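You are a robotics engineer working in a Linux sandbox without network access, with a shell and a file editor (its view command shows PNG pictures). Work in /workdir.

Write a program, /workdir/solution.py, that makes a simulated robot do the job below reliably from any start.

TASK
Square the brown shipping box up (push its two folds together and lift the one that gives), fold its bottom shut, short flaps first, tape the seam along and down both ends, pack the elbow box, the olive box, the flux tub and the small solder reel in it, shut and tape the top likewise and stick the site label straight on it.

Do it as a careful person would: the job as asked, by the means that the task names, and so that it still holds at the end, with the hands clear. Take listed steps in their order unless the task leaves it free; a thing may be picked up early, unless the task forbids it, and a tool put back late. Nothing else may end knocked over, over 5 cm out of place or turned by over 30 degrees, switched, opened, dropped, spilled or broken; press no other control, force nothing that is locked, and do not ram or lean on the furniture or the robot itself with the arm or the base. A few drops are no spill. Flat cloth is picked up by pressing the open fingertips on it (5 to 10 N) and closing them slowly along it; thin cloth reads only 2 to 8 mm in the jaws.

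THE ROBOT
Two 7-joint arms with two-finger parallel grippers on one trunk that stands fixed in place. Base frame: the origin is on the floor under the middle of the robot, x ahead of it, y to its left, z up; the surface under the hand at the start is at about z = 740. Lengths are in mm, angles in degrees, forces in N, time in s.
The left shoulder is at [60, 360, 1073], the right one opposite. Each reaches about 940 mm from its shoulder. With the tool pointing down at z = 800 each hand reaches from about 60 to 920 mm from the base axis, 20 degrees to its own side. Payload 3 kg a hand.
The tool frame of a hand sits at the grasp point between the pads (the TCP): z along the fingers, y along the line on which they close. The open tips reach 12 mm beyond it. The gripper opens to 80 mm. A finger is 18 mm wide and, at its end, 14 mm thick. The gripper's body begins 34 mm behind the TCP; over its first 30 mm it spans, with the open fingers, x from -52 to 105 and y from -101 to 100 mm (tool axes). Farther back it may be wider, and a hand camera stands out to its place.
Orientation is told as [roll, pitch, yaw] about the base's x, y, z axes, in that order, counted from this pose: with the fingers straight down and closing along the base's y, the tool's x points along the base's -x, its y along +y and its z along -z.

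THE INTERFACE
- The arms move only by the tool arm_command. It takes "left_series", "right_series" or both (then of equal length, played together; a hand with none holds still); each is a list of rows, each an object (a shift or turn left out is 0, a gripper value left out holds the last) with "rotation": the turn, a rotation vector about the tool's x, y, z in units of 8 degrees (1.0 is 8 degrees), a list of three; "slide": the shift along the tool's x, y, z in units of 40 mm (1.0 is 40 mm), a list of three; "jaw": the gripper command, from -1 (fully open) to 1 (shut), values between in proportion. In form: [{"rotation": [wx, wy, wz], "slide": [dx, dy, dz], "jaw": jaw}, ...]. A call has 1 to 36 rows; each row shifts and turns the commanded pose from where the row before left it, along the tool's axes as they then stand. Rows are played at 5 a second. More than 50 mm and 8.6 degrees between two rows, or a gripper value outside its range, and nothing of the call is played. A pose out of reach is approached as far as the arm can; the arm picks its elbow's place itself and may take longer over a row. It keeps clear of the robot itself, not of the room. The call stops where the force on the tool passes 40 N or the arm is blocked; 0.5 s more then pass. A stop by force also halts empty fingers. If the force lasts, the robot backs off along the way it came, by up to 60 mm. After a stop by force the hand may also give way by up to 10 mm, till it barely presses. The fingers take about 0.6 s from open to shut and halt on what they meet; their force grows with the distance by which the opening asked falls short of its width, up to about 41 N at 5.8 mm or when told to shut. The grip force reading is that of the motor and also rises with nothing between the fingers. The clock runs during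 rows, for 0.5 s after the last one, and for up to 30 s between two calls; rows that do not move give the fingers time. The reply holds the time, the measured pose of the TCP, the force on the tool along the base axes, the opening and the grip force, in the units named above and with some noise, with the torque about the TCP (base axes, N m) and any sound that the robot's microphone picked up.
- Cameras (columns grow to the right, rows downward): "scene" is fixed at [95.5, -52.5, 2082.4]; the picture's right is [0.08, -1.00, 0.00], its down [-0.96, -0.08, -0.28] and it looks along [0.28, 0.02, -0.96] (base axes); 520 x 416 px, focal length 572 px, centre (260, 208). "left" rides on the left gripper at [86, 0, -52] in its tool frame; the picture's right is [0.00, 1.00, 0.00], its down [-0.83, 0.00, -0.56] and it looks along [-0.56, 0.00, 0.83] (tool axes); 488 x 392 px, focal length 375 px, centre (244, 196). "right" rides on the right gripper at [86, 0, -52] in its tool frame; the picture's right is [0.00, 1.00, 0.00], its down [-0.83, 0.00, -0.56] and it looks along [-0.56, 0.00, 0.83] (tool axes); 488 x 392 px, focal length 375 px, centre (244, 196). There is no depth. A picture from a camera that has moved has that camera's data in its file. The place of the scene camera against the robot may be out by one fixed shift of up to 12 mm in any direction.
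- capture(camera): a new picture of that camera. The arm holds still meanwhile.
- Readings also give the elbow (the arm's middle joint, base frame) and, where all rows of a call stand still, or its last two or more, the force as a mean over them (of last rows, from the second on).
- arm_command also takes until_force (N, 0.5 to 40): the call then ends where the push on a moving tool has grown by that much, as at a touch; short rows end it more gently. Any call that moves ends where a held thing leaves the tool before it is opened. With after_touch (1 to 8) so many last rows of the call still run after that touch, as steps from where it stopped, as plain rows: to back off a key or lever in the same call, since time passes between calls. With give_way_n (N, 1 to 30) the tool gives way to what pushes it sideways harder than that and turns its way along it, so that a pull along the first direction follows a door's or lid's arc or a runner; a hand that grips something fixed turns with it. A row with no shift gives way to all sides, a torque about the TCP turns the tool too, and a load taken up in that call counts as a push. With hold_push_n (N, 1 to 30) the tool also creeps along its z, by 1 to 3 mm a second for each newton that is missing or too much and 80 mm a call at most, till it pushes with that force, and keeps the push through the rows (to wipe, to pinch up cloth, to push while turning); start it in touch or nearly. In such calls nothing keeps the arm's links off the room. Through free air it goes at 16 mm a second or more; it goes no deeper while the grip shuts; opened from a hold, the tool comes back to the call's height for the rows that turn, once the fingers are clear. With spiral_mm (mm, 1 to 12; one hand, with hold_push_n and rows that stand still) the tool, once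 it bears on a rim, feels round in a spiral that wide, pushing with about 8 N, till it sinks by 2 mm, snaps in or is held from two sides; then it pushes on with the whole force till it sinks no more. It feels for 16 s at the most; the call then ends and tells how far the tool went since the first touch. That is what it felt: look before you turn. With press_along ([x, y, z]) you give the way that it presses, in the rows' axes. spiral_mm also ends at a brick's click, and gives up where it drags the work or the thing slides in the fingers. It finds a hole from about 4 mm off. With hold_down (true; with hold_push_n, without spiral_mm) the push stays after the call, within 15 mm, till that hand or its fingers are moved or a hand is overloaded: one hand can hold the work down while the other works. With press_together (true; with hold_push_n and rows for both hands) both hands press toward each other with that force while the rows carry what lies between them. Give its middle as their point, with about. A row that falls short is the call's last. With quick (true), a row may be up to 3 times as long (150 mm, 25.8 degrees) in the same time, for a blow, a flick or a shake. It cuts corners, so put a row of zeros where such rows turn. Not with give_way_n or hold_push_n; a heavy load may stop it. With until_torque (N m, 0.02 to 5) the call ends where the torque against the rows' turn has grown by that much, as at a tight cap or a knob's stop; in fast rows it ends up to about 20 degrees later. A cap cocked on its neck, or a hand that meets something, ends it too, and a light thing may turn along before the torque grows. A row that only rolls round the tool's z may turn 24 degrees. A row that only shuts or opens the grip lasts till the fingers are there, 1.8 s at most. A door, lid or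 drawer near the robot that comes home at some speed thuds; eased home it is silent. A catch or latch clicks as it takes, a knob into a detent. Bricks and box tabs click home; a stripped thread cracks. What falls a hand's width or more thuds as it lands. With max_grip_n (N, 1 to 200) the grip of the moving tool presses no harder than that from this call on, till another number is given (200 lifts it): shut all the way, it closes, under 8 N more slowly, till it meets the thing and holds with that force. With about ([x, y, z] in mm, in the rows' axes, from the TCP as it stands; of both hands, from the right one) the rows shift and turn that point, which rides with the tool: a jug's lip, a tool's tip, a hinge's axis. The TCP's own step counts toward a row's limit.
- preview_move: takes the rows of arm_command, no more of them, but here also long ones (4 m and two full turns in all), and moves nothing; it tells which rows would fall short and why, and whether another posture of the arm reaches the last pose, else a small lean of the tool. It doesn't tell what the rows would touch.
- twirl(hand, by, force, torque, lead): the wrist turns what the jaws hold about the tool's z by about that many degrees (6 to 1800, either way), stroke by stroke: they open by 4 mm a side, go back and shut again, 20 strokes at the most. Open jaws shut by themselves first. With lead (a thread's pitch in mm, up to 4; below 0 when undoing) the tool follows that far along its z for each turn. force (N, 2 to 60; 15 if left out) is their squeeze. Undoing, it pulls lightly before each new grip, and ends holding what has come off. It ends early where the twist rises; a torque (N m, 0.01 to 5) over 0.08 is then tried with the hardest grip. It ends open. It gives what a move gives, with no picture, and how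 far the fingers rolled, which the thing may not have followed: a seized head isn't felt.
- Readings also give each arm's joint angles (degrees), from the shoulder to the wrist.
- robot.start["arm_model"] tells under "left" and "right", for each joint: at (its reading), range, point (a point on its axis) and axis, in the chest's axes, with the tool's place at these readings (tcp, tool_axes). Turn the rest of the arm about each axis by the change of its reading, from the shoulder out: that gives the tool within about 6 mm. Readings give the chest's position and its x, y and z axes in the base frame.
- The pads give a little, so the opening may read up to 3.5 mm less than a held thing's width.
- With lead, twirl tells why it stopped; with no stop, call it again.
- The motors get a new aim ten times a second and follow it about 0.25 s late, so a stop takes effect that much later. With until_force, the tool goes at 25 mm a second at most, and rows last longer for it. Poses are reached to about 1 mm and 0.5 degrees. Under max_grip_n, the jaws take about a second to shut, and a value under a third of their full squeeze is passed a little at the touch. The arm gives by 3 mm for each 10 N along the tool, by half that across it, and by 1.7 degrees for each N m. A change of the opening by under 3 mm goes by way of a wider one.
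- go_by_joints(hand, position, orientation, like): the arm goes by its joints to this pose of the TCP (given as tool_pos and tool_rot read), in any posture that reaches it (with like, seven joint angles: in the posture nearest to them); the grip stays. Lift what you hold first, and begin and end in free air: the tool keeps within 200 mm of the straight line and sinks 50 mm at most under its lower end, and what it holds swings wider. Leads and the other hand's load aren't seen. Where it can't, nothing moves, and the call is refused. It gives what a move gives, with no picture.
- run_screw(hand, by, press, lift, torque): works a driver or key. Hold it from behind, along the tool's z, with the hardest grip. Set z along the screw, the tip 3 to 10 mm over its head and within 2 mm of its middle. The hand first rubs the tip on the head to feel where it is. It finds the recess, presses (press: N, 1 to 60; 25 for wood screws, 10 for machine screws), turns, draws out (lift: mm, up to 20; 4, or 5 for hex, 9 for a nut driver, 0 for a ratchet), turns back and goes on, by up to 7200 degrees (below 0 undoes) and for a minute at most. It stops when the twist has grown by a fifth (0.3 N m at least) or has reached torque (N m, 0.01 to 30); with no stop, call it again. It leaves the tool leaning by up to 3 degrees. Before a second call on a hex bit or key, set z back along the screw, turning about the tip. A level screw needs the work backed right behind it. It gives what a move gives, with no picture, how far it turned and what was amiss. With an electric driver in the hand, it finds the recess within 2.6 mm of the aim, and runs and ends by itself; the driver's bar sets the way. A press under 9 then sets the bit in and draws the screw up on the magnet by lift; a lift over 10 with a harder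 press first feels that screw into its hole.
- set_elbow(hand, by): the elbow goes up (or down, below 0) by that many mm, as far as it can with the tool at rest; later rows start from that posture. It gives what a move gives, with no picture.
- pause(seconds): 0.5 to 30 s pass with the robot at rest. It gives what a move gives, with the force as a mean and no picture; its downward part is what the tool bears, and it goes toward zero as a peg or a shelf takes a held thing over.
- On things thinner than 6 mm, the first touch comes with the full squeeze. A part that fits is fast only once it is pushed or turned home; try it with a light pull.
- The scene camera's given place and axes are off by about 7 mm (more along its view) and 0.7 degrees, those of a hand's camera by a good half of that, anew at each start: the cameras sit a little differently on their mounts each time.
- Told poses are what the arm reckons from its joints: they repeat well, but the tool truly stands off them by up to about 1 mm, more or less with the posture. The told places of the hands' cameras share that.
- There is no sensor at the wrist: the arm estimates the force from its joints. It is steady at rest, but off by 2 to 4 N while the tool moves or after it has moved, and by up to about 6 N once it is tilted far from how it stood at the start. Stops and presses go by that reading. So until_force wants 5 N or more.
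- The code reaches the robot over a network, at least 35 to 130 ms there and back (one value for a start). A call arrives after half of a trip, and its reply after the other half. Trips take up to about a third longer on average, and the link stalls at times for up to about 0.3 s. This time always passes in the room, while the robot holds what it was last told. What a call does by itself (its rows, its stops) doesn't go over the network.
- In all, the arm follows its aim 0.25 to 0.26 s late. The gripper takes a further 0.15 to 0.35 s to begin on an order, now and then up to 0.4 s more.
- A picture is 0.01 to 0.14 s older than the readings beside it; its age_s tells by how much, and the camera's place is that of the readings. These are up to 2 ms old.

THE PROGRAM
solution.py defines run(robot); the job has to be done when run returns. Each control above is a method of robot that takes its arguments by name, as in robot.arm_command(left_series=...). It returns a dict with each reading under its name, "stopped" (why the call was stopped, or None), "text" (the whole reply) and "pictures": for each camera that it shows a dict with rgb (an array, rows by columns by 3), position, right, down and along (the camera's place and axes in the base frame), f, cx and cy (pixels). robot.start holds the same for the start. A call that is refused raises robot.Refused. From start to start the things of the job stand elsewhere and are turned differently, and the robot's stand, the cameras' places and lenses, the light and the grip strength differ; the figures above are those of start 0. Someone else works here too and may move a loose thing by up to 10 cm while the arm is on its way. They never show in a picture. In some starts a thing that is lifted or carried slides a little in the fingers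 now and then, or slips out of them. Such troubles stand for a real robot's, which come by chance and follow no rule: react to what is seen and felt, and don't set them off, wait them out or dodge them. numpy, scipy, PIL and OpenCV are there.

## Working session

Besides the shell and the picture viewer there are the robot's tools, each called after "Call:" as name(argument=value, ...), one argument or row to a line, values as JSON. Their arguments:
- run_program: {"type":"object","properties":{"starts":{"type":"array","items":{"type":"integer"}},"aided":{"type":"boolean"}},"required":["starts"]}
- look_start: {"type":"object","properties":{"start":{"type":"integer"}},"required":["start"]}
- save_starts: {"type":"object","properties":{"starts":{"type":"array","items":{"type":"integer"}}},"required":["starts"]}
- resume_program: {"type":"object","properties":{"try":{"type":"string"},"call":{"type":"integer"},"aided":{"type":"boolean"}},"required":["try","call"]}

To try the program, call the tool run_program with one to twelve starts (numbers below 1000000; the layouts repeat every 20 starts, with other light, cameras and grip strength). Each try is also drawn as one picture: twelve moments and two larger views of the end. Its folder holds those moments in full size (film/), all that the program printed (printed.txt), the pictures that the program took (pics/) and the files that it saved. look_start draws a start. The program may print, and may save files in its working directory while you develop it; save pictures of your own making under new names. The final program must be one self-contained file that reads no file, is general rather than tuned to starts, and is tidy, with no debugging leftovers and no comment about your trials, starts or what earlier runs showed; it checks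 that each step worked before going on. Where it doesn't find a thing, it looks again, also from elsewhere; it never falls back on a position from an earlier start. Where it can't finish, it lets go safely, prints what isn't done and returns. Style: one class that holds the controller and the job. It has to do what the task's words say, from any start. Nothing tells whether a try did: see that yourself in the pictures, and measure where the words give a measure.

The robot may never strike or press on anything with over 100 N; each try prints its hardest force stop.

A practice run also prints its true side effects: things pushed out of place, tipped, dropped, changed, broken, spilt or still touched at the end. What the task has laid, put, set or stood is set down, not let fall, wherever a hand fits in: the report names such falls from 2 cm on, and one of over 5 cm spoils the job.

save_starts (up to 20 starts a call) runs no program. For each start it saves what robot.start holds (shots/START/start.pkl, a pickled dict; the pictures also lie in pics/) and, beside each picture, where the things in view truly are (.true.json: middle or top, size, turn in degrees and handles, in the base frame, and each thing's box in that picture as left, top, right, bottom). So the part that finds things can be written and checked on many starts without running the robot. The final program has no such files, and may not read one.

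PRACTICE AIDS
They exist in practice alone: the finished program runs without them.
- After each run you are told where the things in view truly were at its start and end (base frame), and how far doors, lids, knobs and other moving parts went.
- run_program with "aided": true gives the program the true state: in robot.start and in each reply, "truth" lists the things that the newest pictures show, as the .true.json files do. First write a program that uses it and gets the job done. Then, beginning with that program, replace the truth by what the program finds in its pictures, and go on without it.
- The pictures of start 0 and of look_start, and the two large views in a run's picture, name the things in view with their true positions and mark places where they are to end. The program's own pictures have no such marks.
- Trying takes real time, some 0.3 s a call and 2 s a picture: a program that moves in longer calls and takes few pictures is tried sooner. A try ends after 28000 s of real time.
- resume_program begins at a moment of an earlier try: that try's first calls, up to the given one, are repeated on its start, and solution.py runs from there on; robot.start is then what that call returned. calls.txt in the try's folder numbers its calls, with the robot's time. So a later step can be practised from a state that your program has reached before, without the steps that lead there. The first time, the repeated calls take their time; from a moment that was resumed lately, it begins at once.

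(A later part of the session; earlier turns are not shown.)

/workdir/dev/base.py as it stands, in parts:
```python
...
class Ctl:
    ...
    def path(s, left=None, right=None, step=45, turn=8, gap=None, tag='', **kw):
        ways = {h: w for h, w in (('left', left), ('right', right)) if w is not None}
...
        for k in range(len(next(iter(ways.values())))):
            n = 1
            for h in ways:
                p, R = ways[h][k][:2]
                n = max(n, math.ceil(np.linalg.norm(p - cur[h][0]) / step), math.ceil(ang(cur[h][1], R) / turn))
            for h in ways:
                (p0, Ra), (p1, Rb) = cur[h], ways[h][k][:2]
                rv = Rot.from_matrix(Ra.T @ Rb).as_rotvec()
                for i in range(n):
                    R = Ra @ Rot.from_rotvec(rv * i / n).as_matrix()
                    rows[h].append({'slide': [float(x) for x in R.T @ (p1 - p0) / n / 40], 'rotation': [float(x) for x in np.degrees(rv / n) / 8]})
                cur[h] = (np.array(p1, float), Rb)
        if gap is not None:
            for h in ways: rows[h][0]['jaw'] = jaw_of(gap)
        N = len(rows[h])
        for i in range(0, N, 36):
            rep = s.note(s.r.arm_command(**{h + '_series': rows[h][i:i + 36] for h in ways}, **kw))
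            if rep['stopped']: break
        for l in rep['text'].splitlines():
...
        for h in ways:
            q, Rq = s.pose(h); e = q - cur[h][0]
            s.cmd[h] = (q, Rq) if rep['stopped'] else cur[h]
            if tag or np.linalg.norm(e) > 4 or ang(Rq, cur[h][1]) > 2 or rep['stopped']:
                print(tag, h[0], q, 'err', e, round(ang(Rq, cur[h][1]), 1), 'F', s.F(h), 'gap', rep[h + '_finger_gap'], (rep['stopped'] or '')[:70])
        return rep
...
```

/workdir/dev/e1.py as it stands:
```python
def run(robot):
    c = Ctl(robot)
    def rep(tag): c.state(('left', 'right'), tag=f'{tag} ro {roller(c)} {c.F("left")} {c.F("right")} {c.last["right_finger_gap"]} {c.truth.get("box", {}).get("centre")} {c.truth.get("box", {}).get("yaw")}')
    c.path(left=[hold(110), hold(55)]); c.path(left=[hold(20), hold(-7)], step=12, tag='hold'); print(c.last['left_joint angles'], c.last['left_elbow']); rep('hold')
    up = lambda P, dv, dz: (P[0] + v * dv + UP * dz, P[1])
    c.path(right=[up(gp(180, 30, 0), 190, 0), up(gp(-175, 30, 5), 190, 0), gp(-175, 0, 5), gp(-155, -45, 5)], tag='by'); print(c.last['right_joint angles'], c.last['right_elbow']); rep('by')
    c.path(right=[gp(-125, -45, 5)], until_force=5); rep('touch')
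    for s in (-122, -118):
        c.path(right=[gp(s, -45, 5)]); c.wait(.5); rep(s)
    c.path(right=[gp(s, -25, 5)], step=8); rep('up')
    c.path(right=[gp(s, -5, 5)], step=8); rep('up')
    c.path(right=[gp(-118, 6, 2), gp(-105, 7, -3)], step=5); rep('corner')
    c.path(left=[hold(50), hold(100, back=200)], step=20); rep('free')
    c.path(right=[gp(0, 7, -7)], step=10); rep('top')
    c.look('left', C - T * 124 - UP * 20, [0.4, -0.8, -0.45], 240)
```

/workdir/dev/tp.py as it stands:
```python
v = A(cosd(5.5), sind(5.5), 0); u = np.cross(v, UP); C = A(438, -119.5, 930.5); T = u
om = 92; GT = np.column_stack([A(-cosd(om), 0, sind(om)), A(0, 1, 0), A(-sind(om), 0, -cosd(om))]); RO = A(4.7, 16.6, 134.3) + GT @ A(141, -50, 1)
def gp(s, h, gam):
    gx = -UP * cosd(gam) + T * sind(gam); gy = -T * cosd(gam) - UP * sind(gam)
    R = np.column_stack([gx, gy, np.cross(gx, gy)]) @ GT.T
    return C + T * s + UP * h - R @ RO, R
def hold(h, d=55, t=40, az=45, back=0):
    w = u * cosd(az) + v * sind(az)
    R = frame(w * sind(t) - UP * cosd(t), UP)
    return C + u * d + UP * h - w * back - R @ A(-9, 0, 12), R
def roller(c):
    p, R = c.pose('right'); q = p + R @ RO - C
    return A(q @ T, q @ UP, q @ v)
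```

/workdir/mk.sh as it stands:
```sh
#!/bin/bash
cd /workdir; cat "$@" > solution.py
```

Call:
resume_program(
  try="runs/022_start9",
  call=235,
  aided=true,
)

```text
start 9: the program ran to its end; ended at 312 s after 35 calls; force stops 0; side effects: order gun is still touched; picture: runs/026_start9/film.png
truly, at the start (base frame, mm): brown shipping box middle [445.0, -85.0, 742.0], turned -90.0 degrees; elbow box middle [450.0, 225.0, 764.0], turned -90.0 degrees; brown shipping box inside top [400.0, -85.0, 828.0], turned -90.0 degrees; olive box middle [360.0, 128.0, 760.0], turned -90.0 degrees; flux tub middle [450.0, 125.0, 764.0], turned -90.0 degrees; small solder reel middle [360.0, 230.0, 759.0], turned -90.0 degrees; site label middle [589.0, 140.0, 815.0], turned -90.0 degrees; brown shipping box front top flap middle [539.0, -85.0, 742.0], turned to 0.0 degrees (shut 90.0, open 0.0); brown shipping box back top flap middle [539.0, -255.0, 752.0], turned to 0.0 degrees (shut 90.0, open 0.0); brown shipping box left top flap middle [535.0, -50.0, 749.0], turned to 0.0 degrees (shut 90.0, open 0.0); shipping box leaflet middle [815.0, -170.0, 873.0], turned -90.0 degrees; brown shipping box back wall middle [445.0, -255.0, 752.0], turned to 178.0 degrees (shut 90.0, open 0.0); brown shipping box left wall middle [445.0, -50.0, 749.0], turned to 2.0 degrees (shut 90.0, open 0.0); brown shipping box front bottom flap middle [351.0, -85.0, 742.0], turned to 0.0 degrees (shut 90.0, open 0.0); brown shipping box left bottom flap middle [355.0, -50.0, 749.0], turned to 0.0 degrees (shut 90.0, open 0.0); brown shipping box back bottom flap middle [351.0, -255.0, 752.0], turned to 0.0 degrees (shut 90.0, open 0.0)
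truly, at the end (base frame, mm): brown shipping box middle [350.0, -129.0, 876.0], turned -83.0 degrees; elbow box middle [450.0, 225.0, 764.0], turned -90.0 degrees; brown shipping box inside top [436.0, -119.0, 921.0], turned -83.0 degrees; olive box middle [361.0, 128.0, 760.0], turned -90.0 degrees; flux tub middle [454.0, 128.0, 764.0], turned -100.0 degrees; small solder reel middle [360.0, 230.0, 759.0], turned -90.0 degrees; site label middle [589.0, 140.0, 815.0], turned -90.0 degrees; red tape gun middle [623.0, -95.0, 1158.0], turned 94.0 degrees; brown shipping box left wall middle [422.0, 2.0, 876.0], turned to 89.3 degrees (shut 90.0, open 0.0); brown shipping box left bottom flap middle [427.0, -41.0, 925.0], turned to 88.0 degrees (shut 90.0, open 0.0); brown shipping box front bottom flap middle [385.0, -125.0, 953.0], turned to 53.3 degrees (shut 90.0, open 0.0); brown shipping box left top flap middle [422.0, 2.0, 787.0], turned to -0.0 degrees (shut 90.0, open 0.0); brown shipping box back bottom flap middle [488.0, -114.0, 953.0], turned to 53.4 degrees (shut 90.0, open 0.0); order tray middle [405.0, 180.0, 746.0], turned -90.0 degrees; brown shipping box back wall middle [523.0, -110.0, 876.0], turned to 90.7 degrees (shut 90.0, open 0.0); brown shipping box right bottom flap middle [446.0, -198.0, 925.0], turned to 88.0 degrees (shut 90.0, open 0.0)
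truly, parts that move: brown shipping box front top flap turns from 90 (shut) to 0 (open) degrees: 0 at the start, 0 to 4.2 on the way, 1.4 at the end; brown shipping box back top flap turns from 90 (shut) to 0 (open) degrees: 0 at the start, -1.2 to 0.6 on the way, 0.6 at the end; brown shipping box left top flap turns from 90 (shut) to 0 (open) degrees: 0 at the start, 0 to 0 on the way, -0 at the end; brown shipping box back wall turns from 90 (shut) to 0 (open) degrees: 178 at the start, 90.5 to 178 on the way, 90.7 at the end; brown shipping box left wall turns from 90 (shut) to 0 (open) degrees: 2 at the start, 2 to 89.5 on the way, 89.3 at the end; brown shipping box front bottom flap turns from 90 (shut) to 0 (open) degrees: 0 at the start, 0 to 90.3 on the way, 53.3 at the end; brown shipping box left bottom flap turns from 90 (shut) to 0 (open) degrees: 0 at the start, 0 to 90 on the way, 88 at the end; brown shipping box back bottom flap turns from 90 (shut) to 0 (open) degrees: 0 at the start, 0 to 90.3 on the way, 53.4 at the end
ro [ 433.2 -144.6  120.8] [-2.5  0.2 14. ] [ 1.  -0.8 -4.2] 21.8 [346.0, -128.0, 876.0] -84.0 t 284.4 bbf=90 btf=-1 bw=90 fbf=90 ftf=4 lbf=90 lw=90 rbf=90 rw=90 None None tilt 90
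by r [ 607.5   82.1 1232.1] err [190.8  -9.6  75.2] 1.0 F [ 0.7 -1.1 -4.2] gap 21.8 
[39.1, 45.3, 4.0, 25.8, -7.5, 109.9, 33.8] [275.9, -177.0, 1236.9]
by ro [-131.9   29.2  187.7] [-2.5 -0.5 13.4] [ 0.7 -1.1 -4.2] 21.8 [346.0, -128.0, 876.0] -84.0 t 288.5 bbf=90 btf=-1 bw=90 fbf=90 ftf=4 lbf=90 lw=90 rbf=90 rw=90 None None tilt 90
 r [ 610.5   51.2 1232.4] err [191.  -10.6  75.5] 0.7 F [ 1.4  0.5 -4.1] gap 21.8 
touch ro [-99.4  29.8 188.2] [-3.  -1.8 12.1] [ 1.4  0.5 -4.1] 21.8 [346.0, -128.0, 876.0] -84.0 t 290.4 bbf=90 btf=-1 bw=90 fbf=90 ftf=4 lbf=90 lw=90 rbf=90 rw=90 None None tilt 90
 r [ 610.5   49.  1231.4] err [190.7  -9.9  74.5] 0.6 F [ 1.2  0.6 -4.1] gap 21.8 
-122 ro [-96.7  29.3 187.8] [-2.5 -0.9 11.8] [ 1.2  0.3 -4.4] 21.8 [346.0, -128.0, 876.0] -84.0 t 292.3 bbf=90 btf=-1 bw=90 fbf=90 ftf=4 lbf=90 lw=90 rbf=90 rw=90 None None tilt 90
 r [ 611.4   44.1 1232.6] err [191.2 -10.8  75.7] 0.7 F [ 1.1  1.1 -4. ] gap 21.8 
-118 ro [-92.2  29.7 188.3] [-2.4 -1.2 12.1] [ 1.3  0.9 -3.8] 21.8 [346.0, -128.0, 876.0] -84.0 t 294.3 bbf=90 btf=-1 bw=90 fbf=90 ftf=4 lbf=90 lw=90 rbf=90 rw=90 None None tilt 90
 r [ 611.3   44.8 1252.1] err [191.1 -10.1  75.2] 0.7 F [ 0.4  0.1 -4.7] gap 21.8 
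up ro [-93.   49.5 188.8] [-2.5 -1.5 11.9] [ 0.4  0.1 -4.7] 21.8 [346.0, -128.0, 876.0] -84.0 t 295.6 bbf=90 btf=-1 bw=90 fbf=90 ftf=4 lbf=90 lw=90 rbf=90 rw=90 None None tilt 90
 r [ 609.9   42.9 1270. ] err [189.7 -12.   73.1] 0.7 F [ 3.  -0.2 -4.7] gap 21.8 
up ro [-91.2  67.4 188.2] [-2.7 -0.9 12.3] [ 3.  -0.2 -4.7] 21.8 [346.0, -128.0, 876.0] -84.0 t 297.2 bbf=90 btf=-1 bw=90 fbf=90 ftf=4 lbf=90 lw=90 rbf=90 rw=90 None None tilt 90
 r [ 616.2   -7.2 1288.8] err [191.1 -11.   74.5] 0.6 F [ 0.9  0.8 -4.3] gap 21.8 
corner ro [-78.2  81.4 187.3] [-2.2 -0.1 11.5] [ 0.9  0.8 -4.3] 21.8 [346.0, -128.0, 876.0] -84.0 t 300.3 bbf=90 btf=-1 bw=90 fbf=90 ftf=4 lbf=90 lw=90 rbf=90 rw=90 None None tilt 90
free ro [-78.1  81.1 187.4] [-4.  -0.4 -0.5] [ 0.  -0.8 -5.6] 21.8 [350.0, -129.0, 876.0] -83.0 t 303.8 bbf=53 bw=91 fbf=53 ftf=1 lbf=88 lw=89 None None tilt 90
 r [ 628.1 -130.9 1288. ] err [191.  -10.9  73.1] 0.6 F [ 1.   0.9 -4.9] gap 21.8 
top ro [ 26.8  80.1 187.3] [-2.5  1.5  0.4] [ 1.   0.9 -4.9] 21.8 [350.0, -129.0, 876.0] -83.0 t 307.1 bbf=53 bw=91 fbf=53 ftf=1 lbf=88 lw=89 None None tilt 90
```

```bash
cd /workdir; head -8 runs/026_start9/printed.txt | cut -c1-250; python - <<'E'
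s=open('dev/base.py').read()
s=s.replace("s.cmd[h] = (q, Rq) if rep['stopped'] else cur[h]","s.cmd[h] = (q, Rq) if rep['stopped'] or np.linalg.norm(e) > 20 else cur[h]")
open('dev/base.py','w').write(s)
s=open('dev/e1.py').read()
a=s.index("    c.path(left=[hold(110), hold(55)])"); b=s.index("    c.path(right=[gp(-125")
s=s[:a]+"""    c.path(left=[(hold(110, back=200)[0] - u * 260, hold(0)[1])], tag='park')
    c.path(right=[gp(180, 90, 0), gp(-175, 90, 5), gp(-175, -45, 5)], tag='by'); print(c.last['right_joint angles'], c.last['right_elbow'])
    c.path(left=[hold(110, back=200), hold(110), hold(55)], tag='in'); c.path(left=[hold(20), hold(-7)], step=12, tag='hold'); print(c.last['left_joint angles'], c.last['left_elbow']); rep('hold')
    c.path(right=[gp(-150, -45, 5)])
"""+s[b:]
open('dev/e1.py','w').write(s)
E
./mk.sh dev/base.py dev/ik.py dev/tp.py dev/e1.py
```

```text
hold l [ 443.1 -174.1  943.5] err [ 0.5 -0.4  5. ] 0.4 F [-2.5  0.2 14. ] gap 79.5 
[6.4, 30.1, 47.7, 117.4, -96.1, 23.4, -90.3] [259.0, 276.0, 1318.0]
hold ro [ 433.2 -144.6  120.8] [-2.5  0.2 14. ] [ 1.  -0.8 -4.2] 21.8 [346.0, -128.0, 876.0] -84.0 t 284.4 bbf=90 btf=-1 bw=90 fbf=90 ftf=4 lbf=90 lw=90 rbf=90 rw=90 None None tilt 90
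by r [ 607.5   82.1 1232.1] err [190.8  -9.6  75.2] 1.0 F [ 0.7 -1.1 -4.2] gap 21.8 
[39.1, 45.3, 4.0, 25.8, -7.5, 109.9, 33.8] [275.9, -177.0, 1236.9]
by ro [-131.9   29.2  187.7] [-2.5 -0.5 13.4] [ 0.7 -1.1 -4.2] 21.8 [346.0, -128.0, 876.0] -84.0 t 288.5 bbf=90 btf=-1 bw=90 fbf=90 ftf=4 lbf=90 lw=90 rbf=90 rw=90 None None tilt 90
 r [ 610.5   51.2 1232.4] err [191.  -10.6  75.5] 0.7 F [ 1.4  0.5 -4.1] gap 21.8 
touch ro [-99.4  29.8 188.2] [-3.  -1.8 12.1] [ 1.4  0.5 -4.1] 21.8 [346.0, -128.0, 876.0] -84.0 t 290.4 bbf=90 btf=-1 bw=90 fbf=90 ftf=4 lbf=90 lw=90 rbf=90 rw=90 None None tilt 90
```

Call:
resume_program(
  try="runs/022_start9",
  call=235,
  aided=true,
)

```text
start 9: the program ran to its end; ended at 314 s after 35 calls; force stops 0; side effects: order gun is still touched; picture: runs/027_start9/film.png
truly, at the start (base frame, mm): brown shipping box middle [445.0, -85.0, 742.0], turned -90.0 degrees; elbow box middle [450.0, 225.0, 764.0], turned -90.0 degrees; brown shipping box inside top [400.0, -85.0, 828.0], turned -90.0 degrees; olive box middle [360.0, 128.0, 760.0], turned -90.0 degrees; flux tub middle [450.0, 125.0, 764.0], turned -90.0 degrees; small solder reel middle [360.0, 230.0, 759.0], turned -90.0 degrees; site label middle [589.0, 140.0, 815.0], turned -90.0 degrees; brown shipping box front top flap middle [539.0, -85.0, 742.0], turned to 0.0 degrees (shut 90.0, open 0.0); brown shipping box back top flap middle [539.0, -255.0, 752.0], turned to 0.0 degrees (shut 90.0, open 0.0); brown shipping box left top flap middle [535.0, -50.0, 749.0], turned to 0.0 degrees (shut 90.0, open 0.0); shipping box leaflet middle [815.0, -170.0, 873.0], turned -90.0 degrees; brown shipping box back wall middle [445.0, -255.0,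 752.0], turned to 178.0 degrees (shut 90.0, open 0.0); brown shipping box left wall middle [445.0, -50.0, 749.0], turned to 2.0 degrees (shut 90.0, open 0.0); brown shipping box front bottom flap middle [351.0, -85.0, 742.0], turned to 0.0 degrees (shut 90.0, open 0.0); brown shipping box left bottom flap middle [355.0, -50.0, 749.0], turned to 0.0 degrees (shut 90.0, open 0.0); brown shipping box back bottom flap middle [351.0, -255.0, 752.0], turned to 0.0 degrees (shut 90.0, open 0.0)
truly, at the end (base frame, mm): brown shipping box middle [363.0, -208.0, 876.0], turned -84.0 degrees; elbow box middle [450.0, 225.0, 764.0], turned -90.0 degrees; brown shipping box inside top [449.0, -199.0, 921.0], turned -84.0 degrees; olive box middle [361.0, 128.0, 760.0], turned -90.0 degrees; flux tub middle [454.0, 128.0, 764.0], turned -100.0 degrees; small solder reel middle [360.0, 230.0, 759.0], turned -90.0 degrees; site label middle [589.0, 140.0, 815.0], turned -90.0 degrees; red tape gun middle [439.0, -86.0, 1084.0], turned 70.0 degrees; brown shipping box left wall middle [436.0, -78.0, 876.0], turned to 89.7 degrees (shut 90.0, open 0.0); brown shipping box left bottom flap middle [441.0, -121.0, 924.0], turned to 89.5 degrees (shut 90.0, open 0.0); brown shipping box front bottom flap middle [395.0, -205.0, 956.0], turned to 48.2 degrees (shut 90.0, open 0.0); brown shipping box back bottom flap middle [506.0, -193.0, 958.0], turned to 44.5 degrees (shut 90.0, open 0.0); order tray middle [405.0, 180.0, 746.0], turned -90.0 degrees; brown shipping box left top flap middle [436.0, -78.0, 787.0], turned to -0.0 degrees (shut 90.0, open 0.0); brown shipping box right bottom flap middle [459.0, -277.0, 925.0], turned to 87.1 degrees (shut 90.0, open 0.0); label feeder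 middle [615.0, 140.0, 777.0], turned -90.0 degrees
truly, parts that move: brown shipping box front top flap turns from 90 (shut) to 0 (open) degrees: 0 at the start, 0 to 1 on the way, 0.9 at the end; brown shipping box back top flap turns from 90 (shut) to 0 (open) degrees: 0 at the start, 0 to 0.2 on the way, 0.2 at the end; brown shipping box left top flap turns from 90 (shut) to 0 (open) degrees: 0 at the start, 0 to 0 on the way, -0 at the end; brown shipping box back wall turns from 90 (shut) to 0 (open) degrees: 178 at the start, 90.3 to 178 on the way, 90.3 at the end; brown shipping box left wall turns from 90 (shut) to 0 (open) degrees: 2 at the start, 2 to 89.7 on the way, 89.7 at the end; brown shipping box front bottom flap turns from 90 (shut) to 0 (open) degrees: 0 at the start, 0 to 52.8 on the way, 48.2 at the end; brown shipping box left bottom flap turns from 90 (shut) to 0 (open) degrees: 0 at the start, 0 to 89.5 on the way, 89.5 at the end; brown shipping box back bottom flap turns from 90 (shut) to 0 (open) degrees: 0 at the start, 0 to 52.4 on the way, 44.5 at the end
park l [ 308.1  146.6 1055.6] err [ 44.7 -65.7   0.1] 38.7 F [-3.8 -0.7 -1.1] gap 79.9 
by r [ 413.7  112.7 1157.7] err [-1.1  1.1  0.8] 0.2 F [-0.2  0.7 -2.5] gap 21.8 
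[27.1, 7.6, 29.5, 96.8, -8.4, 79.4, 52.6] [142.0, -271.9, 1377.1]
in l [ 299.5  -55.9 1055. ] err [-143.1  117.8   54.5] 0.3 F [-2.9  1.2  0.6] gap 79.9 
hold l [ 299.8  -55.5 1055.1] err [-142.8  118.2  116.6] 0.3 F [-3.9  1.  -0.4] gap 79.9 
[-70.5, 30.5, 130.8, 150.6, -80.3, 33.8, -98.0] [157.0, 447.0, 1373.1]
hold ro [-175.2  -45.    -1.7] [-3.9  1.  -0.4] [ 0.3 -0.1 -3.8] 21.8 [352.0, -128.0, 876.0] -84.0 t 288.7 bbf=52 bw=91 fbf=53 ftf=1 lbf=88 lw=89 None None tilt 90
touch ro [-125.2  -44.6   -0.5] [-2.8  0.7 -1.7] [ 1.   0.8 -4.4] 21.8 [352.0, -139.0, 876.0] -84.0 t 291.2 bbf=52 bw=91 fbf=53 ftf=1 lbf=88 lw=89 [439.0, -129.0, 921.0] -84.0 tilt 90
-122 ro [-122.2  -44.8   -1. ] [-4.1  1.2  0.2] [ 1.1  0.2 -4. ] 21.8 [353.0, -141.0, 876.0] -84.0 t 293.2 bbf=52 bw=91 fbf=53 ftf=1 lbf=88 lw=89 [439.0, -132.0, 921.0] -84.0 tilt 90
-118 ro [-118.2  -44.1   -0.9] [-3.1  0.5  0.1] [ 0.9  1.  -3.4] 21.8 [353.0, -145.0, 876.0] -84.0 t 295.1 bbf=52 bw=91 fbf=53 ftf=1 lbf=88 lw=89 [439.0, -136.0, 921.0] -84.0 tilt 90
up ro [-117.6  -24.3   -1. ] [-3.3  0.6  0.7] [ 0.4  0.2 -4.6] 21.8 [353.0, -146.0, 876.0] -84.0 t 296.4 bbf=52 bw=91 fbf=53 ftf=1 lbf=88 lw=89 [439.0, -137.0, 921.0] -84.0 tilt 90
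up ro [-117.    -4.5   -0.4] [-3.5  0.   0.2] [ 1.1 -1.6 -5.8] 21.8 [353.0, -146.0, 876.0] -84.0 t 297.7 bbf=52 bw=91 fbf=53 ftf=1 lbf=88 lw=89 rbf=88 [439.0, -137.0, 921.0] -84.0 tilt 90
corner ro [-103.2    7.5   -2. ] [-2.9 -1.  -0.5] [ 0.5  0.5 -4.3] 21.8 [353.0, -146.0, 876.0] -84.0 t 300.8 bbf=52 bw=91 fbf=53 ftf=1 lbf=88 lw=89 rbf=88 [439.0, -137.0, 921.0] -84.0 tilt 90
free ro [-105.1    7.6   -0.7] [-2.9 -1.1  0.5] [ 0.8  0.4 -3.6] 21.8 [354.0, -147.0, 876.0] -84.0 t 305.7 bbf=52 bw=90 fbf=52 ftf=1 lbf=88 lw=90 rbf=88 [441.0, -138.0, 921.0] -84.0 tilt 90
top ro [ 0.7  7.4 -2. ] [-4.4 -0.4  1.3] [ 0.6  0.3 -3.4] 21.8 [363.0, -208.0, 876.0] -84.0 t 309.0 bbf=45 bw=90 fbf=48 ftf=1 lbf=89 lw=90 rbf=87 [449.0, -199.0, 921.0] -84.0 tilt 90
```

```bash
cd /workdir && ls dev runs && cat dev/base.py
```

```text
dev:
base.py
e1.py
ik.py
k1.py
k2.py
k3.py
k4.py
k5.py
k6.py
k6b.py
k7.py
kin.py
layouts.py
ortho.py
tp.py

runs:
002_start9
003_start9
004_start9
005_start9
006_start9
007_start9
008_start9
009_start9
010_start9
011_start9
012_start9
013_start9
014_start9
015_start9
016_start9
017_start9
018_start9
019_start9
020_start9
021_start9
022_start9
023_start9
024_start9
025_start9
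026_start9
027_start9
import numpy as np, cv2, math
from scipy.spatial.transform import Rotation as Rot
np.set_printoptions(suppress=True, precision=1, linewidth=200)
R0 = np.diag([-1.0, 1.0, -1.0])
UP = np.array([0, 0, 1.0])
def A(*v): return np.array(v, float)
def unit(v):
    v = np.asarray(v, float); return v / np.linalg.norm(v)
def rpy(r=0, p=0, y=0):
    return Rot.from_euler('xyz', [r, p, y], degrees=True).as_matrix() @ R0
def to_rpy(R):
    return Rot.from_matrix(R @ R0).as_euler('xyz', degrees=True)
def rot(axis, deg):
    return Rot.from_rotvec(unit(axis) * math.radians(deg)).as_matrix()
def frame(z, x):
    z = unit(z); x = unit(np.asarray(x, float) - np.dot(x, z) * z)
    return np.column_stack([x, np.cross(z, x), z])
def ang(Ra, Rb): return math.degrees(Rot.from_matrix(Ra.T @ Rb).magnitude())
def sind(a): return math.sin(math.radians(a))
def cosd(a): return math.cos(math.radians(a))
def jaw_of(gap): return float(np.clip(1 - gap / 40, -1, 1))
class Ctl:
    def __init__(s, robot):
        s.r = robot; s.last = {}; s.truth = {}; s.quiet = False
        s.note(robot.start); s.cmd = {h: s.pose(h) for h in ('left', 'right')}
    def note(s, rep):
        s.last = {**s.last, **rep}
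        for t in rep.get('truth', []) or []:
            s.truth[t['name'].replace('brown shipping ', '')] = t
        return rep
    def pose(s, h):
        return np.array(s.last[h + '_tool_pos'], float), rpy(*s.last[h + '_tool_rot'])
    def F(s, h): return np.array(s.last[h + '_ft_force'])
    def path(s, left=None, right=None, step=45, turn=8, gap=None, tag='', **kw):
        ways = {h: w for h, w in (('left', left), ('right', right)) if w is not None}
        cur = {h: s.cmd[h] for h in ways}; rows = {h: [] for h in ways}
        for k in range(len(next(iter(ways.values())))):
            n = 1
            for h in ways:
                p, R = ways[h][k][:2]
                n = max(n, math.ceil(np.linalg.norm(p - cur[h][0]) / step), math.ceil(ang(cur[h][1], R) / turn))
            for h in ways:
                (p0, Ra), (p1, Rb) = cur[h], ways[h][k][:2]
                rv = Rot.from_matrix(Ra.T @ Rb).as_rotvec()
                for i in range(n):
                    R = Ra @ Rot.from_rotvec(rv * i / n).as_matrix()
                    rows[h].append({'slide': [float(x) for x in R.T @ (p1 - p0) / n / 40], 'rotation': [float(x) for x in np.degrees(rv / n) / 8]})
                cur[h] = (np.array(p1, float), Rb)
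        if gap is not None:
            for h in ways: rows[h][0]['jaw'] = jaw_of(gap)
        N = len(rows[h])
        for i in range(0, N, 36):
            rep = s.note(s.r.arm_command(**{h + '_series': rows[h][i:i + 36] for h in ways}, **kw))
            if rep['stopped']: break
        for l in rep['text'].splitlines():
            if not l.startswith(('left', 'right', 'chest', 't:', 'stop')): print('   >>', l[:150])
        for h in ways:
            q, Rq = s.pose(h); e = q - cur[h][0]
            s.cmd[h] = (q, Rq) if rep['stopped'] or np.linalg.norm(e) > 20 else cur[h]
            if tag or np.linalg.norm(e) > 4 or ang(Rq, cur[h][1]) > 2 or rep['stopped']:
                print(tag, h[0], q, 'err', e, round(ang(Rq, cur[h][1]), 1), 'F', s.F(h), 'gap', rep[h + '_finger_gap'], (rep['stopped'] or '')[:70])
        return rep
    def move(s, h, p, R=None, **kw):
        return s.path(**{h: [(np.array(p, float), s.cmd[h][1] if R is None else R)]}, **kw)
    def grip(s, h, gap, **kw):
        return s.note(s.r.arm_command(**{h + '_series': [{'jaw': jaw_of(gap)}]}, **kw))
    def wait(s, t): return s.note(s.r.pause(seconds=t))
    def cap(s, c):
        rep = s.r.capture(camera=c); s.note(rep)
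        return rep['pictures'][c]
    def look(s, h, at, d, dist, up=None):
        d = unit(d); up = A(0, 0, 1) if up is None else up
        dn = unit(up - np.dot(up, d) * d)
        C = np.column_stack([np.cross(dn, d), dn, d])
        T = np.column_stack([A(0, 1, 0), unit([-0.8267, 0, -0.5627]), unit([-0.5627, 0, 0.8267])])
        R = C @ T.T
        s.move(h, np.array(at) - d * dist - R @ A(86, 0, -52), R)
        return s.cap(h)
    def state(s, cams=('scene',), tag=''):
        s.truth = {k: v for k, v in s.truth.items() if 'box ' not in k}
        for c in cams: s.cap(c)
        sh = lambda k: ''.join(w[0] for w in k.split()[1:])
        print(tag, 't', s.last['t'], ' '.join(f"{sh(k)}={v['now']:.0f}" for k, v in sorted(s.truth.items()) if 'now' in v and abs(v['now']) > 0.6), s.truth.get('box inside', {}).get('top'), s.truth.get('box inside', {}).get('yaw'), 'tilt', s.truth.get('box', {}).get('tilt'))
```

```bash
cd /workdir && cat dev/ik.py dev/tp.py dev/e1.py
```

```text
LO = A(-164, -99, -164, 6, -164, -33, -209); HI = A(164, 99, 164, 174, 164, 179, 119)
def _rz(t):
    c, s, o = np.cos(t), np.sin(t), np.zeros_like(t); return np.stack([c, -s, o, s, c, o, o, o, o + 1], -1).reshape(-1, 3, 3)
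def _ry(t):
    c, s, o = np.cos(t), np.sin(t), np.zeros_like(t); return np.stack([c, o, s, o, o + 1, o, -s, o, c], -1).reshape(-1, 3, 3)
def all_ik(h, p, R, step=1.0):
    """every posture (joints, elbow, wrist)"""
    if h == 'left':
        M = np.diag([1, -1, 1.0]); p = M @ p; R = M @ R @ M
    S = A(60, -360, 1073); q7 = np.radians(np.arange(LO[6], HI[6], step))
    R6 = R @ _rz(-q7); W = p - 207 * R[:, 2] + 88 * R6[:, :, 0]; w = W - S
    a, b = math.hypot(316, 82.5), math.hypot(384, 82.5)
    cg = ((w ** 2).sum(1) - a * a - b * b) / (2 * a * b); ok = abs(cg) < 1
    q4 = np.arccos(np.clip(cg, -1, 1)) + math.atan2(82.5, 316) + math.atan2(82.5, 384)
    w4 = _ry(-q4) @ A(82.5, 0, 316) + A(-82.5, 0, 384); w6 = np.einsum('nji,nj->ni', R6, w)
    s5 = -w6[:, 1] / w4[:, 0]; ok &= abs(s5) <= 1; s5 = np.clip(s5, -1, 1); out = []
    for q5 in (np.arcsin(s5), (2 * np.pi - np.arcsin(s5)) % (2 * np.pi) - np.pi):
        q6 = np.arctan2(np.cos(q5) * w4[:, 0], w4[:, 2]) - np.arctan2(w6[:, 0], w6[:, 2]); q6 = (q6 + 1.5) % (2 * np.pi) - 1.5
        R3 = R6 @ _ry(-q6) @ _rz(-q5) @ _ry(-q4); E = S + R3 @ A(82.5, 0, 316)
        for sg in (1, -1):
            q2 = sg * np.arccos(np.clip(R3[:, 2, 2], -1, 1)); q1 = np.arctan2(sg * R3[:, 1, 2], sg * R3[:, 0, 2]); q3 = np.arctan2(sg * R3[:, 2, 1], -sg * R3[:, 2, 0])
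            out.append(np.c_[np.degrees(np.c_[q1, q2, q3, q4, q5, q6, q7]), E, W][ok])
    o = np.vstack(out); m = np.minimum(o[:, :7] - LO, HI - o[:, :7]).min(1)
    o = np.c_[o, m][m > 0]
    if h == 'left': o[:, [8, 11]] *= -1
    return o
def best_path(h, poses, zmin=860, q0=None, jump=22, step=2.0):
    """the continuous posture path with the greatest least margin"""
    prev = None; hist = []
    for k, (p, R) in enumerate(poses):
        o = all_ik(h, p, R, step); o = o[(o[:, 9] > zmin + 20) & (o[:, 12] > zmin)]
        if k == 0 and q0 is not None: o = o[abs(o[:, 3:7] - q0[3:7]).max(1) < 40]
        if not len(o): return -k - 100, None
        sc = o[:, 13]; arg = None
        if prev is not None:
            near = (abs(o[:, None, 3:7] - prev[None, :, 3:7]).max(2) < jump) & (np.linalg.norm(o[:, None, 7:10] - prev[None, :, 7:10], axis=2) < 90)
            M = np.where(near, ps[None], -1); arg = M.argmax(1); sc = np.minimum(sc, M.max(1))
            if sc.max() < 0: return -k, None
        prev, ps = o, sc; hist.append((o, arg))
    i = ps.argmax(); best = ps[i]; qs = []
    for o, arg in hist[::-1]:
        qs.append(o[i]); i = arg[i] if arg is not None else 0
    return best, np.array(qs[::-1])
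def dense(ws, step=40, turn=10):
    out = [ws[0]]
    for (p0, R0_), (p1, R1) in zip(ws, ws[1:]):
        n = max(1, math.ceil(np.linalg.norm(p1 - p0) / step), math.ceil(ang(R0_, R1) / turn)); rv = Rot.from_matrix(R0_.T @ R1).as_rotvec()
        out += [(p0 + (p1 - p0) * i / n, R0_ @ Rot.from_rotvec(rv * i / n).as_matrix()) for i in range(1, n + 1)]
    return out
v = A(cosd(5.5), sind(5.5), 0); u = np.cross(v, UP); C = A(438, -119.5, 930.5); T = u
om = 92; GT = np.column_stack([A(-cosd(om), 0, sind(om)), A(0, 1, 0), A(-sind(om), 0, -cosd(om))]); RO = A(4.7, 16.6, 134.3) + GT @ A(141, -50, 1)
def gp(s, h, gam):
    gx = -UP * cosd(gam) + T * sind(gam); gy = -T * cosd(gam) - UP * sind(gam)
    R = np.column_stack([gx, gy, np.cross(gx, gy)]) @ GT.T
    return C + T * s + UP * h - R @ RO, R
def hold(h, d=55, t=40, az=45, back=0):
    w = u * cosd(az) + v * sind(az)
    R = frame(w * sind(t) - UP * cosd(t), UP)
    return C + u * d + UP * h - w * back - R @ A(-9, 0, 12), R
def roller(c):
    p, R = c.pose('right'); q = p + R @ RO - C
    return A(q @ T, q @ UP, q @ v)
def run(robot):
    c = Ctl(robot)
    def rep(tag): c.state(('left', 'right'), tag=f'{tag} ro {roller(c)} {c.F("left")} {c.F("right")} {c.last["right_finger_gap"]} {c.truth.get("box", {}).get("centre")} {c.truth.get("box", {}).get("yaw")}')
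    c.path(left=[(hold(110, back=200)[0] - u * 260, hold(0)[1])], tag='park')
    c.path(right=[gp(180, 90, 0), gp(-175, 90, 5), gp(-175, -45, 5)], tag='by'); print(c.last['right_joint angles'], c.last['right_elbow'])
    c.path(left=[hold(110, back=200), hold(110), hold(55)], tag='in'); c.path(left=[hold(20), hold(-7)], step=12, tag='hold'); print(c.last['left_joint angles'], c.last['left_elbow']); rep('hold')
    c.path(right=[gp(-150, -45, 5)])
    c.path(right=[gp(-125, -45, 5)], until_force=5); rep('touch')
    for s in (-122, -118):
        c.path(right=[gp(s, -45, 5)]); c.wait(.5); rep(s)
    c.path(right=[gp(s, -25, 5)], step=8); rep('up')
    c.path(right=[gp(s, -5, 5)], step=8); rep('up')
    c.path(right=[gp(-118, 6, 2), gp(-105, 7, -3)], step=5); rep('corner')
    c.path(left=[hold(50), hold(100, back=200)], step=20); rep('free')
    c.path(right=[gp(0, 7, -7)], step=10); rep('top')
    c.look('left', C - T * 124 - UP * 20, [0.4, -0.8, -0.45], 240)
```

```bash
cd /workdir && diff <(cat dev/base.py dev/ik.py) runs/025_start9/solution.py | tail -50; tail -30 runs/025_start9/printed.txt; diff <(cat dev/base.py dev/ik.py) runs/023_start9/solution.py | tail -32; tail -32 runs/023_start9/calls.txt | cut -c1-100
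```

```text
59c59
<             s.cmd[h] = (q, Rq) if rep['stopped'] or np.linalg.norm(e) > 20 else cur[h]
---
>             s.cmd[h] = (q, Rq) if rep['stopped'] else cur[h]
132a133,154
> v = A(cosd(5.5), sind(5.5), 0); u = np.cross(v, UP); C = A(438, -119.5, 930.5); T = -u
> om = 92; GT = np.column_stack([A(-cosd(om), 0, sind(om)), A(0, 1, 0), A(-sind(om), 0, -cosd(om))]); RO = A(4.7, 16.6, 134.3) + GT @ A(141, -50, 1)
> def gp(s, h, gam):
>     gx = -UP * cosd(gam) + T * sind(gam); gy = -T * cosd(gam) - UP * sind(gam)
>     R = np.column_stack([gx, gy, np.cross(gx, gy)]) @ GT.T
>     return C + T * s + UP * h - R @ RO, R
> def hold(h, t=40, d=85):
>     R = frame(u * sind(t) - UP * cosd(t), -u)
>     return C - u * d + UP * h - R @ A(9, 0, 12), R
> def roller(c):
>     p, R = c.pose('right'); q = p + R @ RO - C
>     return A(q @ T, q @ UP, q @ v)
> def run(robot):
>     c = Ctl(robot)
>     C2 = A(441, -152, 930)
>     c.path(right=[gp(200, -60, -7), gp(200, 80, -7), (A(650, -480, 1250), rpy(0, 0, 150))], step=25)
>     c.look('left', C2 + T * 124 - UP * 20, [-0.5, -0.8, -0.3], 220)
>     c.look('left', C2 + T * 124 - UP * 20, [-0.95, -0.25, -0.2], 220)
>     c.move('left', A(480, 50, 1150), rpy(0, 0, 0))
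>     c.look('left', C2, [0, -0.3, -1], 330, up=A(1, 0, 0))
>     c.look('left', C2 - T * 124 - UP * 20, [0.1, 0.5, -1], 220, up=A(0, 1, 0))
>     c.cap('scene'); print([k for k in c.truth])
 l [ 437.6 -291.3 1044. ] err [-2.   4.   0.9] 1.9 F [ 0.5  0.4 -0.1] gap 79.9 
['box', 'elbow box', 'box inside', 'olive box', 'flux tub', 'small solder reel', 'site label', 'red tape gun', 'label feeder', 'box left bottom flap', 'box left wall', 'box front bottom flap', 'box back bottom flap', 'order tray', 'box left top flap', 'box back top flap', 'box back wall', 'box front top flap', 'box right bottom flap', 'box right wall', 'box right top flap']
59c59
<             s.cmd[h] = (q, Rq) if rep['stopped'] or np.linalg.norm(e) > 20 else cur[h]
---
>             s.cmd[h] = (q, Rq) if rep['stopped'] else cur[h]
132a133,156
> v = A(cosd(5.5), sind(5.5), 0); u = np.cross(v, UP); C = A(438, -119.5, 930.5); T = -u
> om = 92; GT = np.column_stack([A(-cosd(om), 0, sind(om)), A(0, 1, 0), A(-sind(om), 0, -cosd(om))]); RO = A(4.7, 16.6, 134.3) + GT @ A(141, -50, 1)
> def gp(s, h, gam):
>     gx = -UP * cosd(gam) + T * sind(gam); gy = -T * cosd(gam) - UP * sind(gam)
>     R = np.column_stack([gx, gy, np.cross(gx, gy)]) @ GT.T
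>     return C + T * s + UP * h - R @ RO, R
> def hold(h, t=40, d=85):
>     R = frame(u * sind(t) - UP * cosd(t), -u)
>     return C - u * d + UP * h - R @ A(9, 0, 12), R
> def roller(c):
>     p, R = c.pose('right'); q = p + R @ RO - C
>     return A(q @ T, q @ UP, q @ v)
> def run(robot):
>     c = Ctl(robot)
>     def rep(tag): c.state(('scene', 'left', 'right'), tag=f'{tag} ro {roller(c)} {c.F("left")} {c.F("right")} {c.last["right_finger_gap"]} {c.truth.get("box", {}).get("centre")} {c.truth.get("box", {}).get("yaw")}')
>     c.path(left=[hold(50), hold(20), hold(-5)], step=12)
>     c.path(right=[(A(540, -450, 1200), rpy(0, 0, 90)), gp(-190, 0, 0), gp(-150, -40, 0)], tag='by'); print(c.last['right_joint angles']); rep('by')
>     c.path(right=[gp(-125, -40, 0)], until_force=5); rep('touch')
>     s = roller(c)[0] + 6
>     c.path(right=[gp(s, -40, 0)]); rep('press')
>     c.path(right=[gp(s, -10, 0)], step=8); rep('up')
>     c.path(right=[gp(-124 + (s + 124) * cosd(a), 7 * sind(a), -7 * a / 90) for a in range(0, 91, 15)]); rep('corner')
>     c.path(right=[gp(-80, 8, -7)], step=10); rep('top')
>     c.path(right=[gp(0, 8, -7)], step=10); rep('top')
233 277.7 s pause
234 277.8 s capture
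235 277.8 s capture
236 280.6 s arm_command
237 286.4 s arm_command
238 286.5 s capture
239 286.5 s capture
240 286.6 s capture
241 288.2 s arm_command
242 288.2 s capture
243 288.3 s capture
244 288.4 s capture
245 289.1 s arm_command
246 289.2 s capture
247 289.3 s capture
248 289.3 s capture
249 290.7 s arm_command
250 290.8 s capture
251 290.8 s capture
252 290.9 s capture
253 292.9 s arm_command
254 292.9 s capture
255 293.0 s capture
256 293.0 s capture
257 294.6 s arm_command
258 294.7 s capture
259 294.7 s capture
260 294.8 s capture
261 297.2 s arm_command
262 297.2 s capture
263 297.3 s capture
264 297.4 s capture
```

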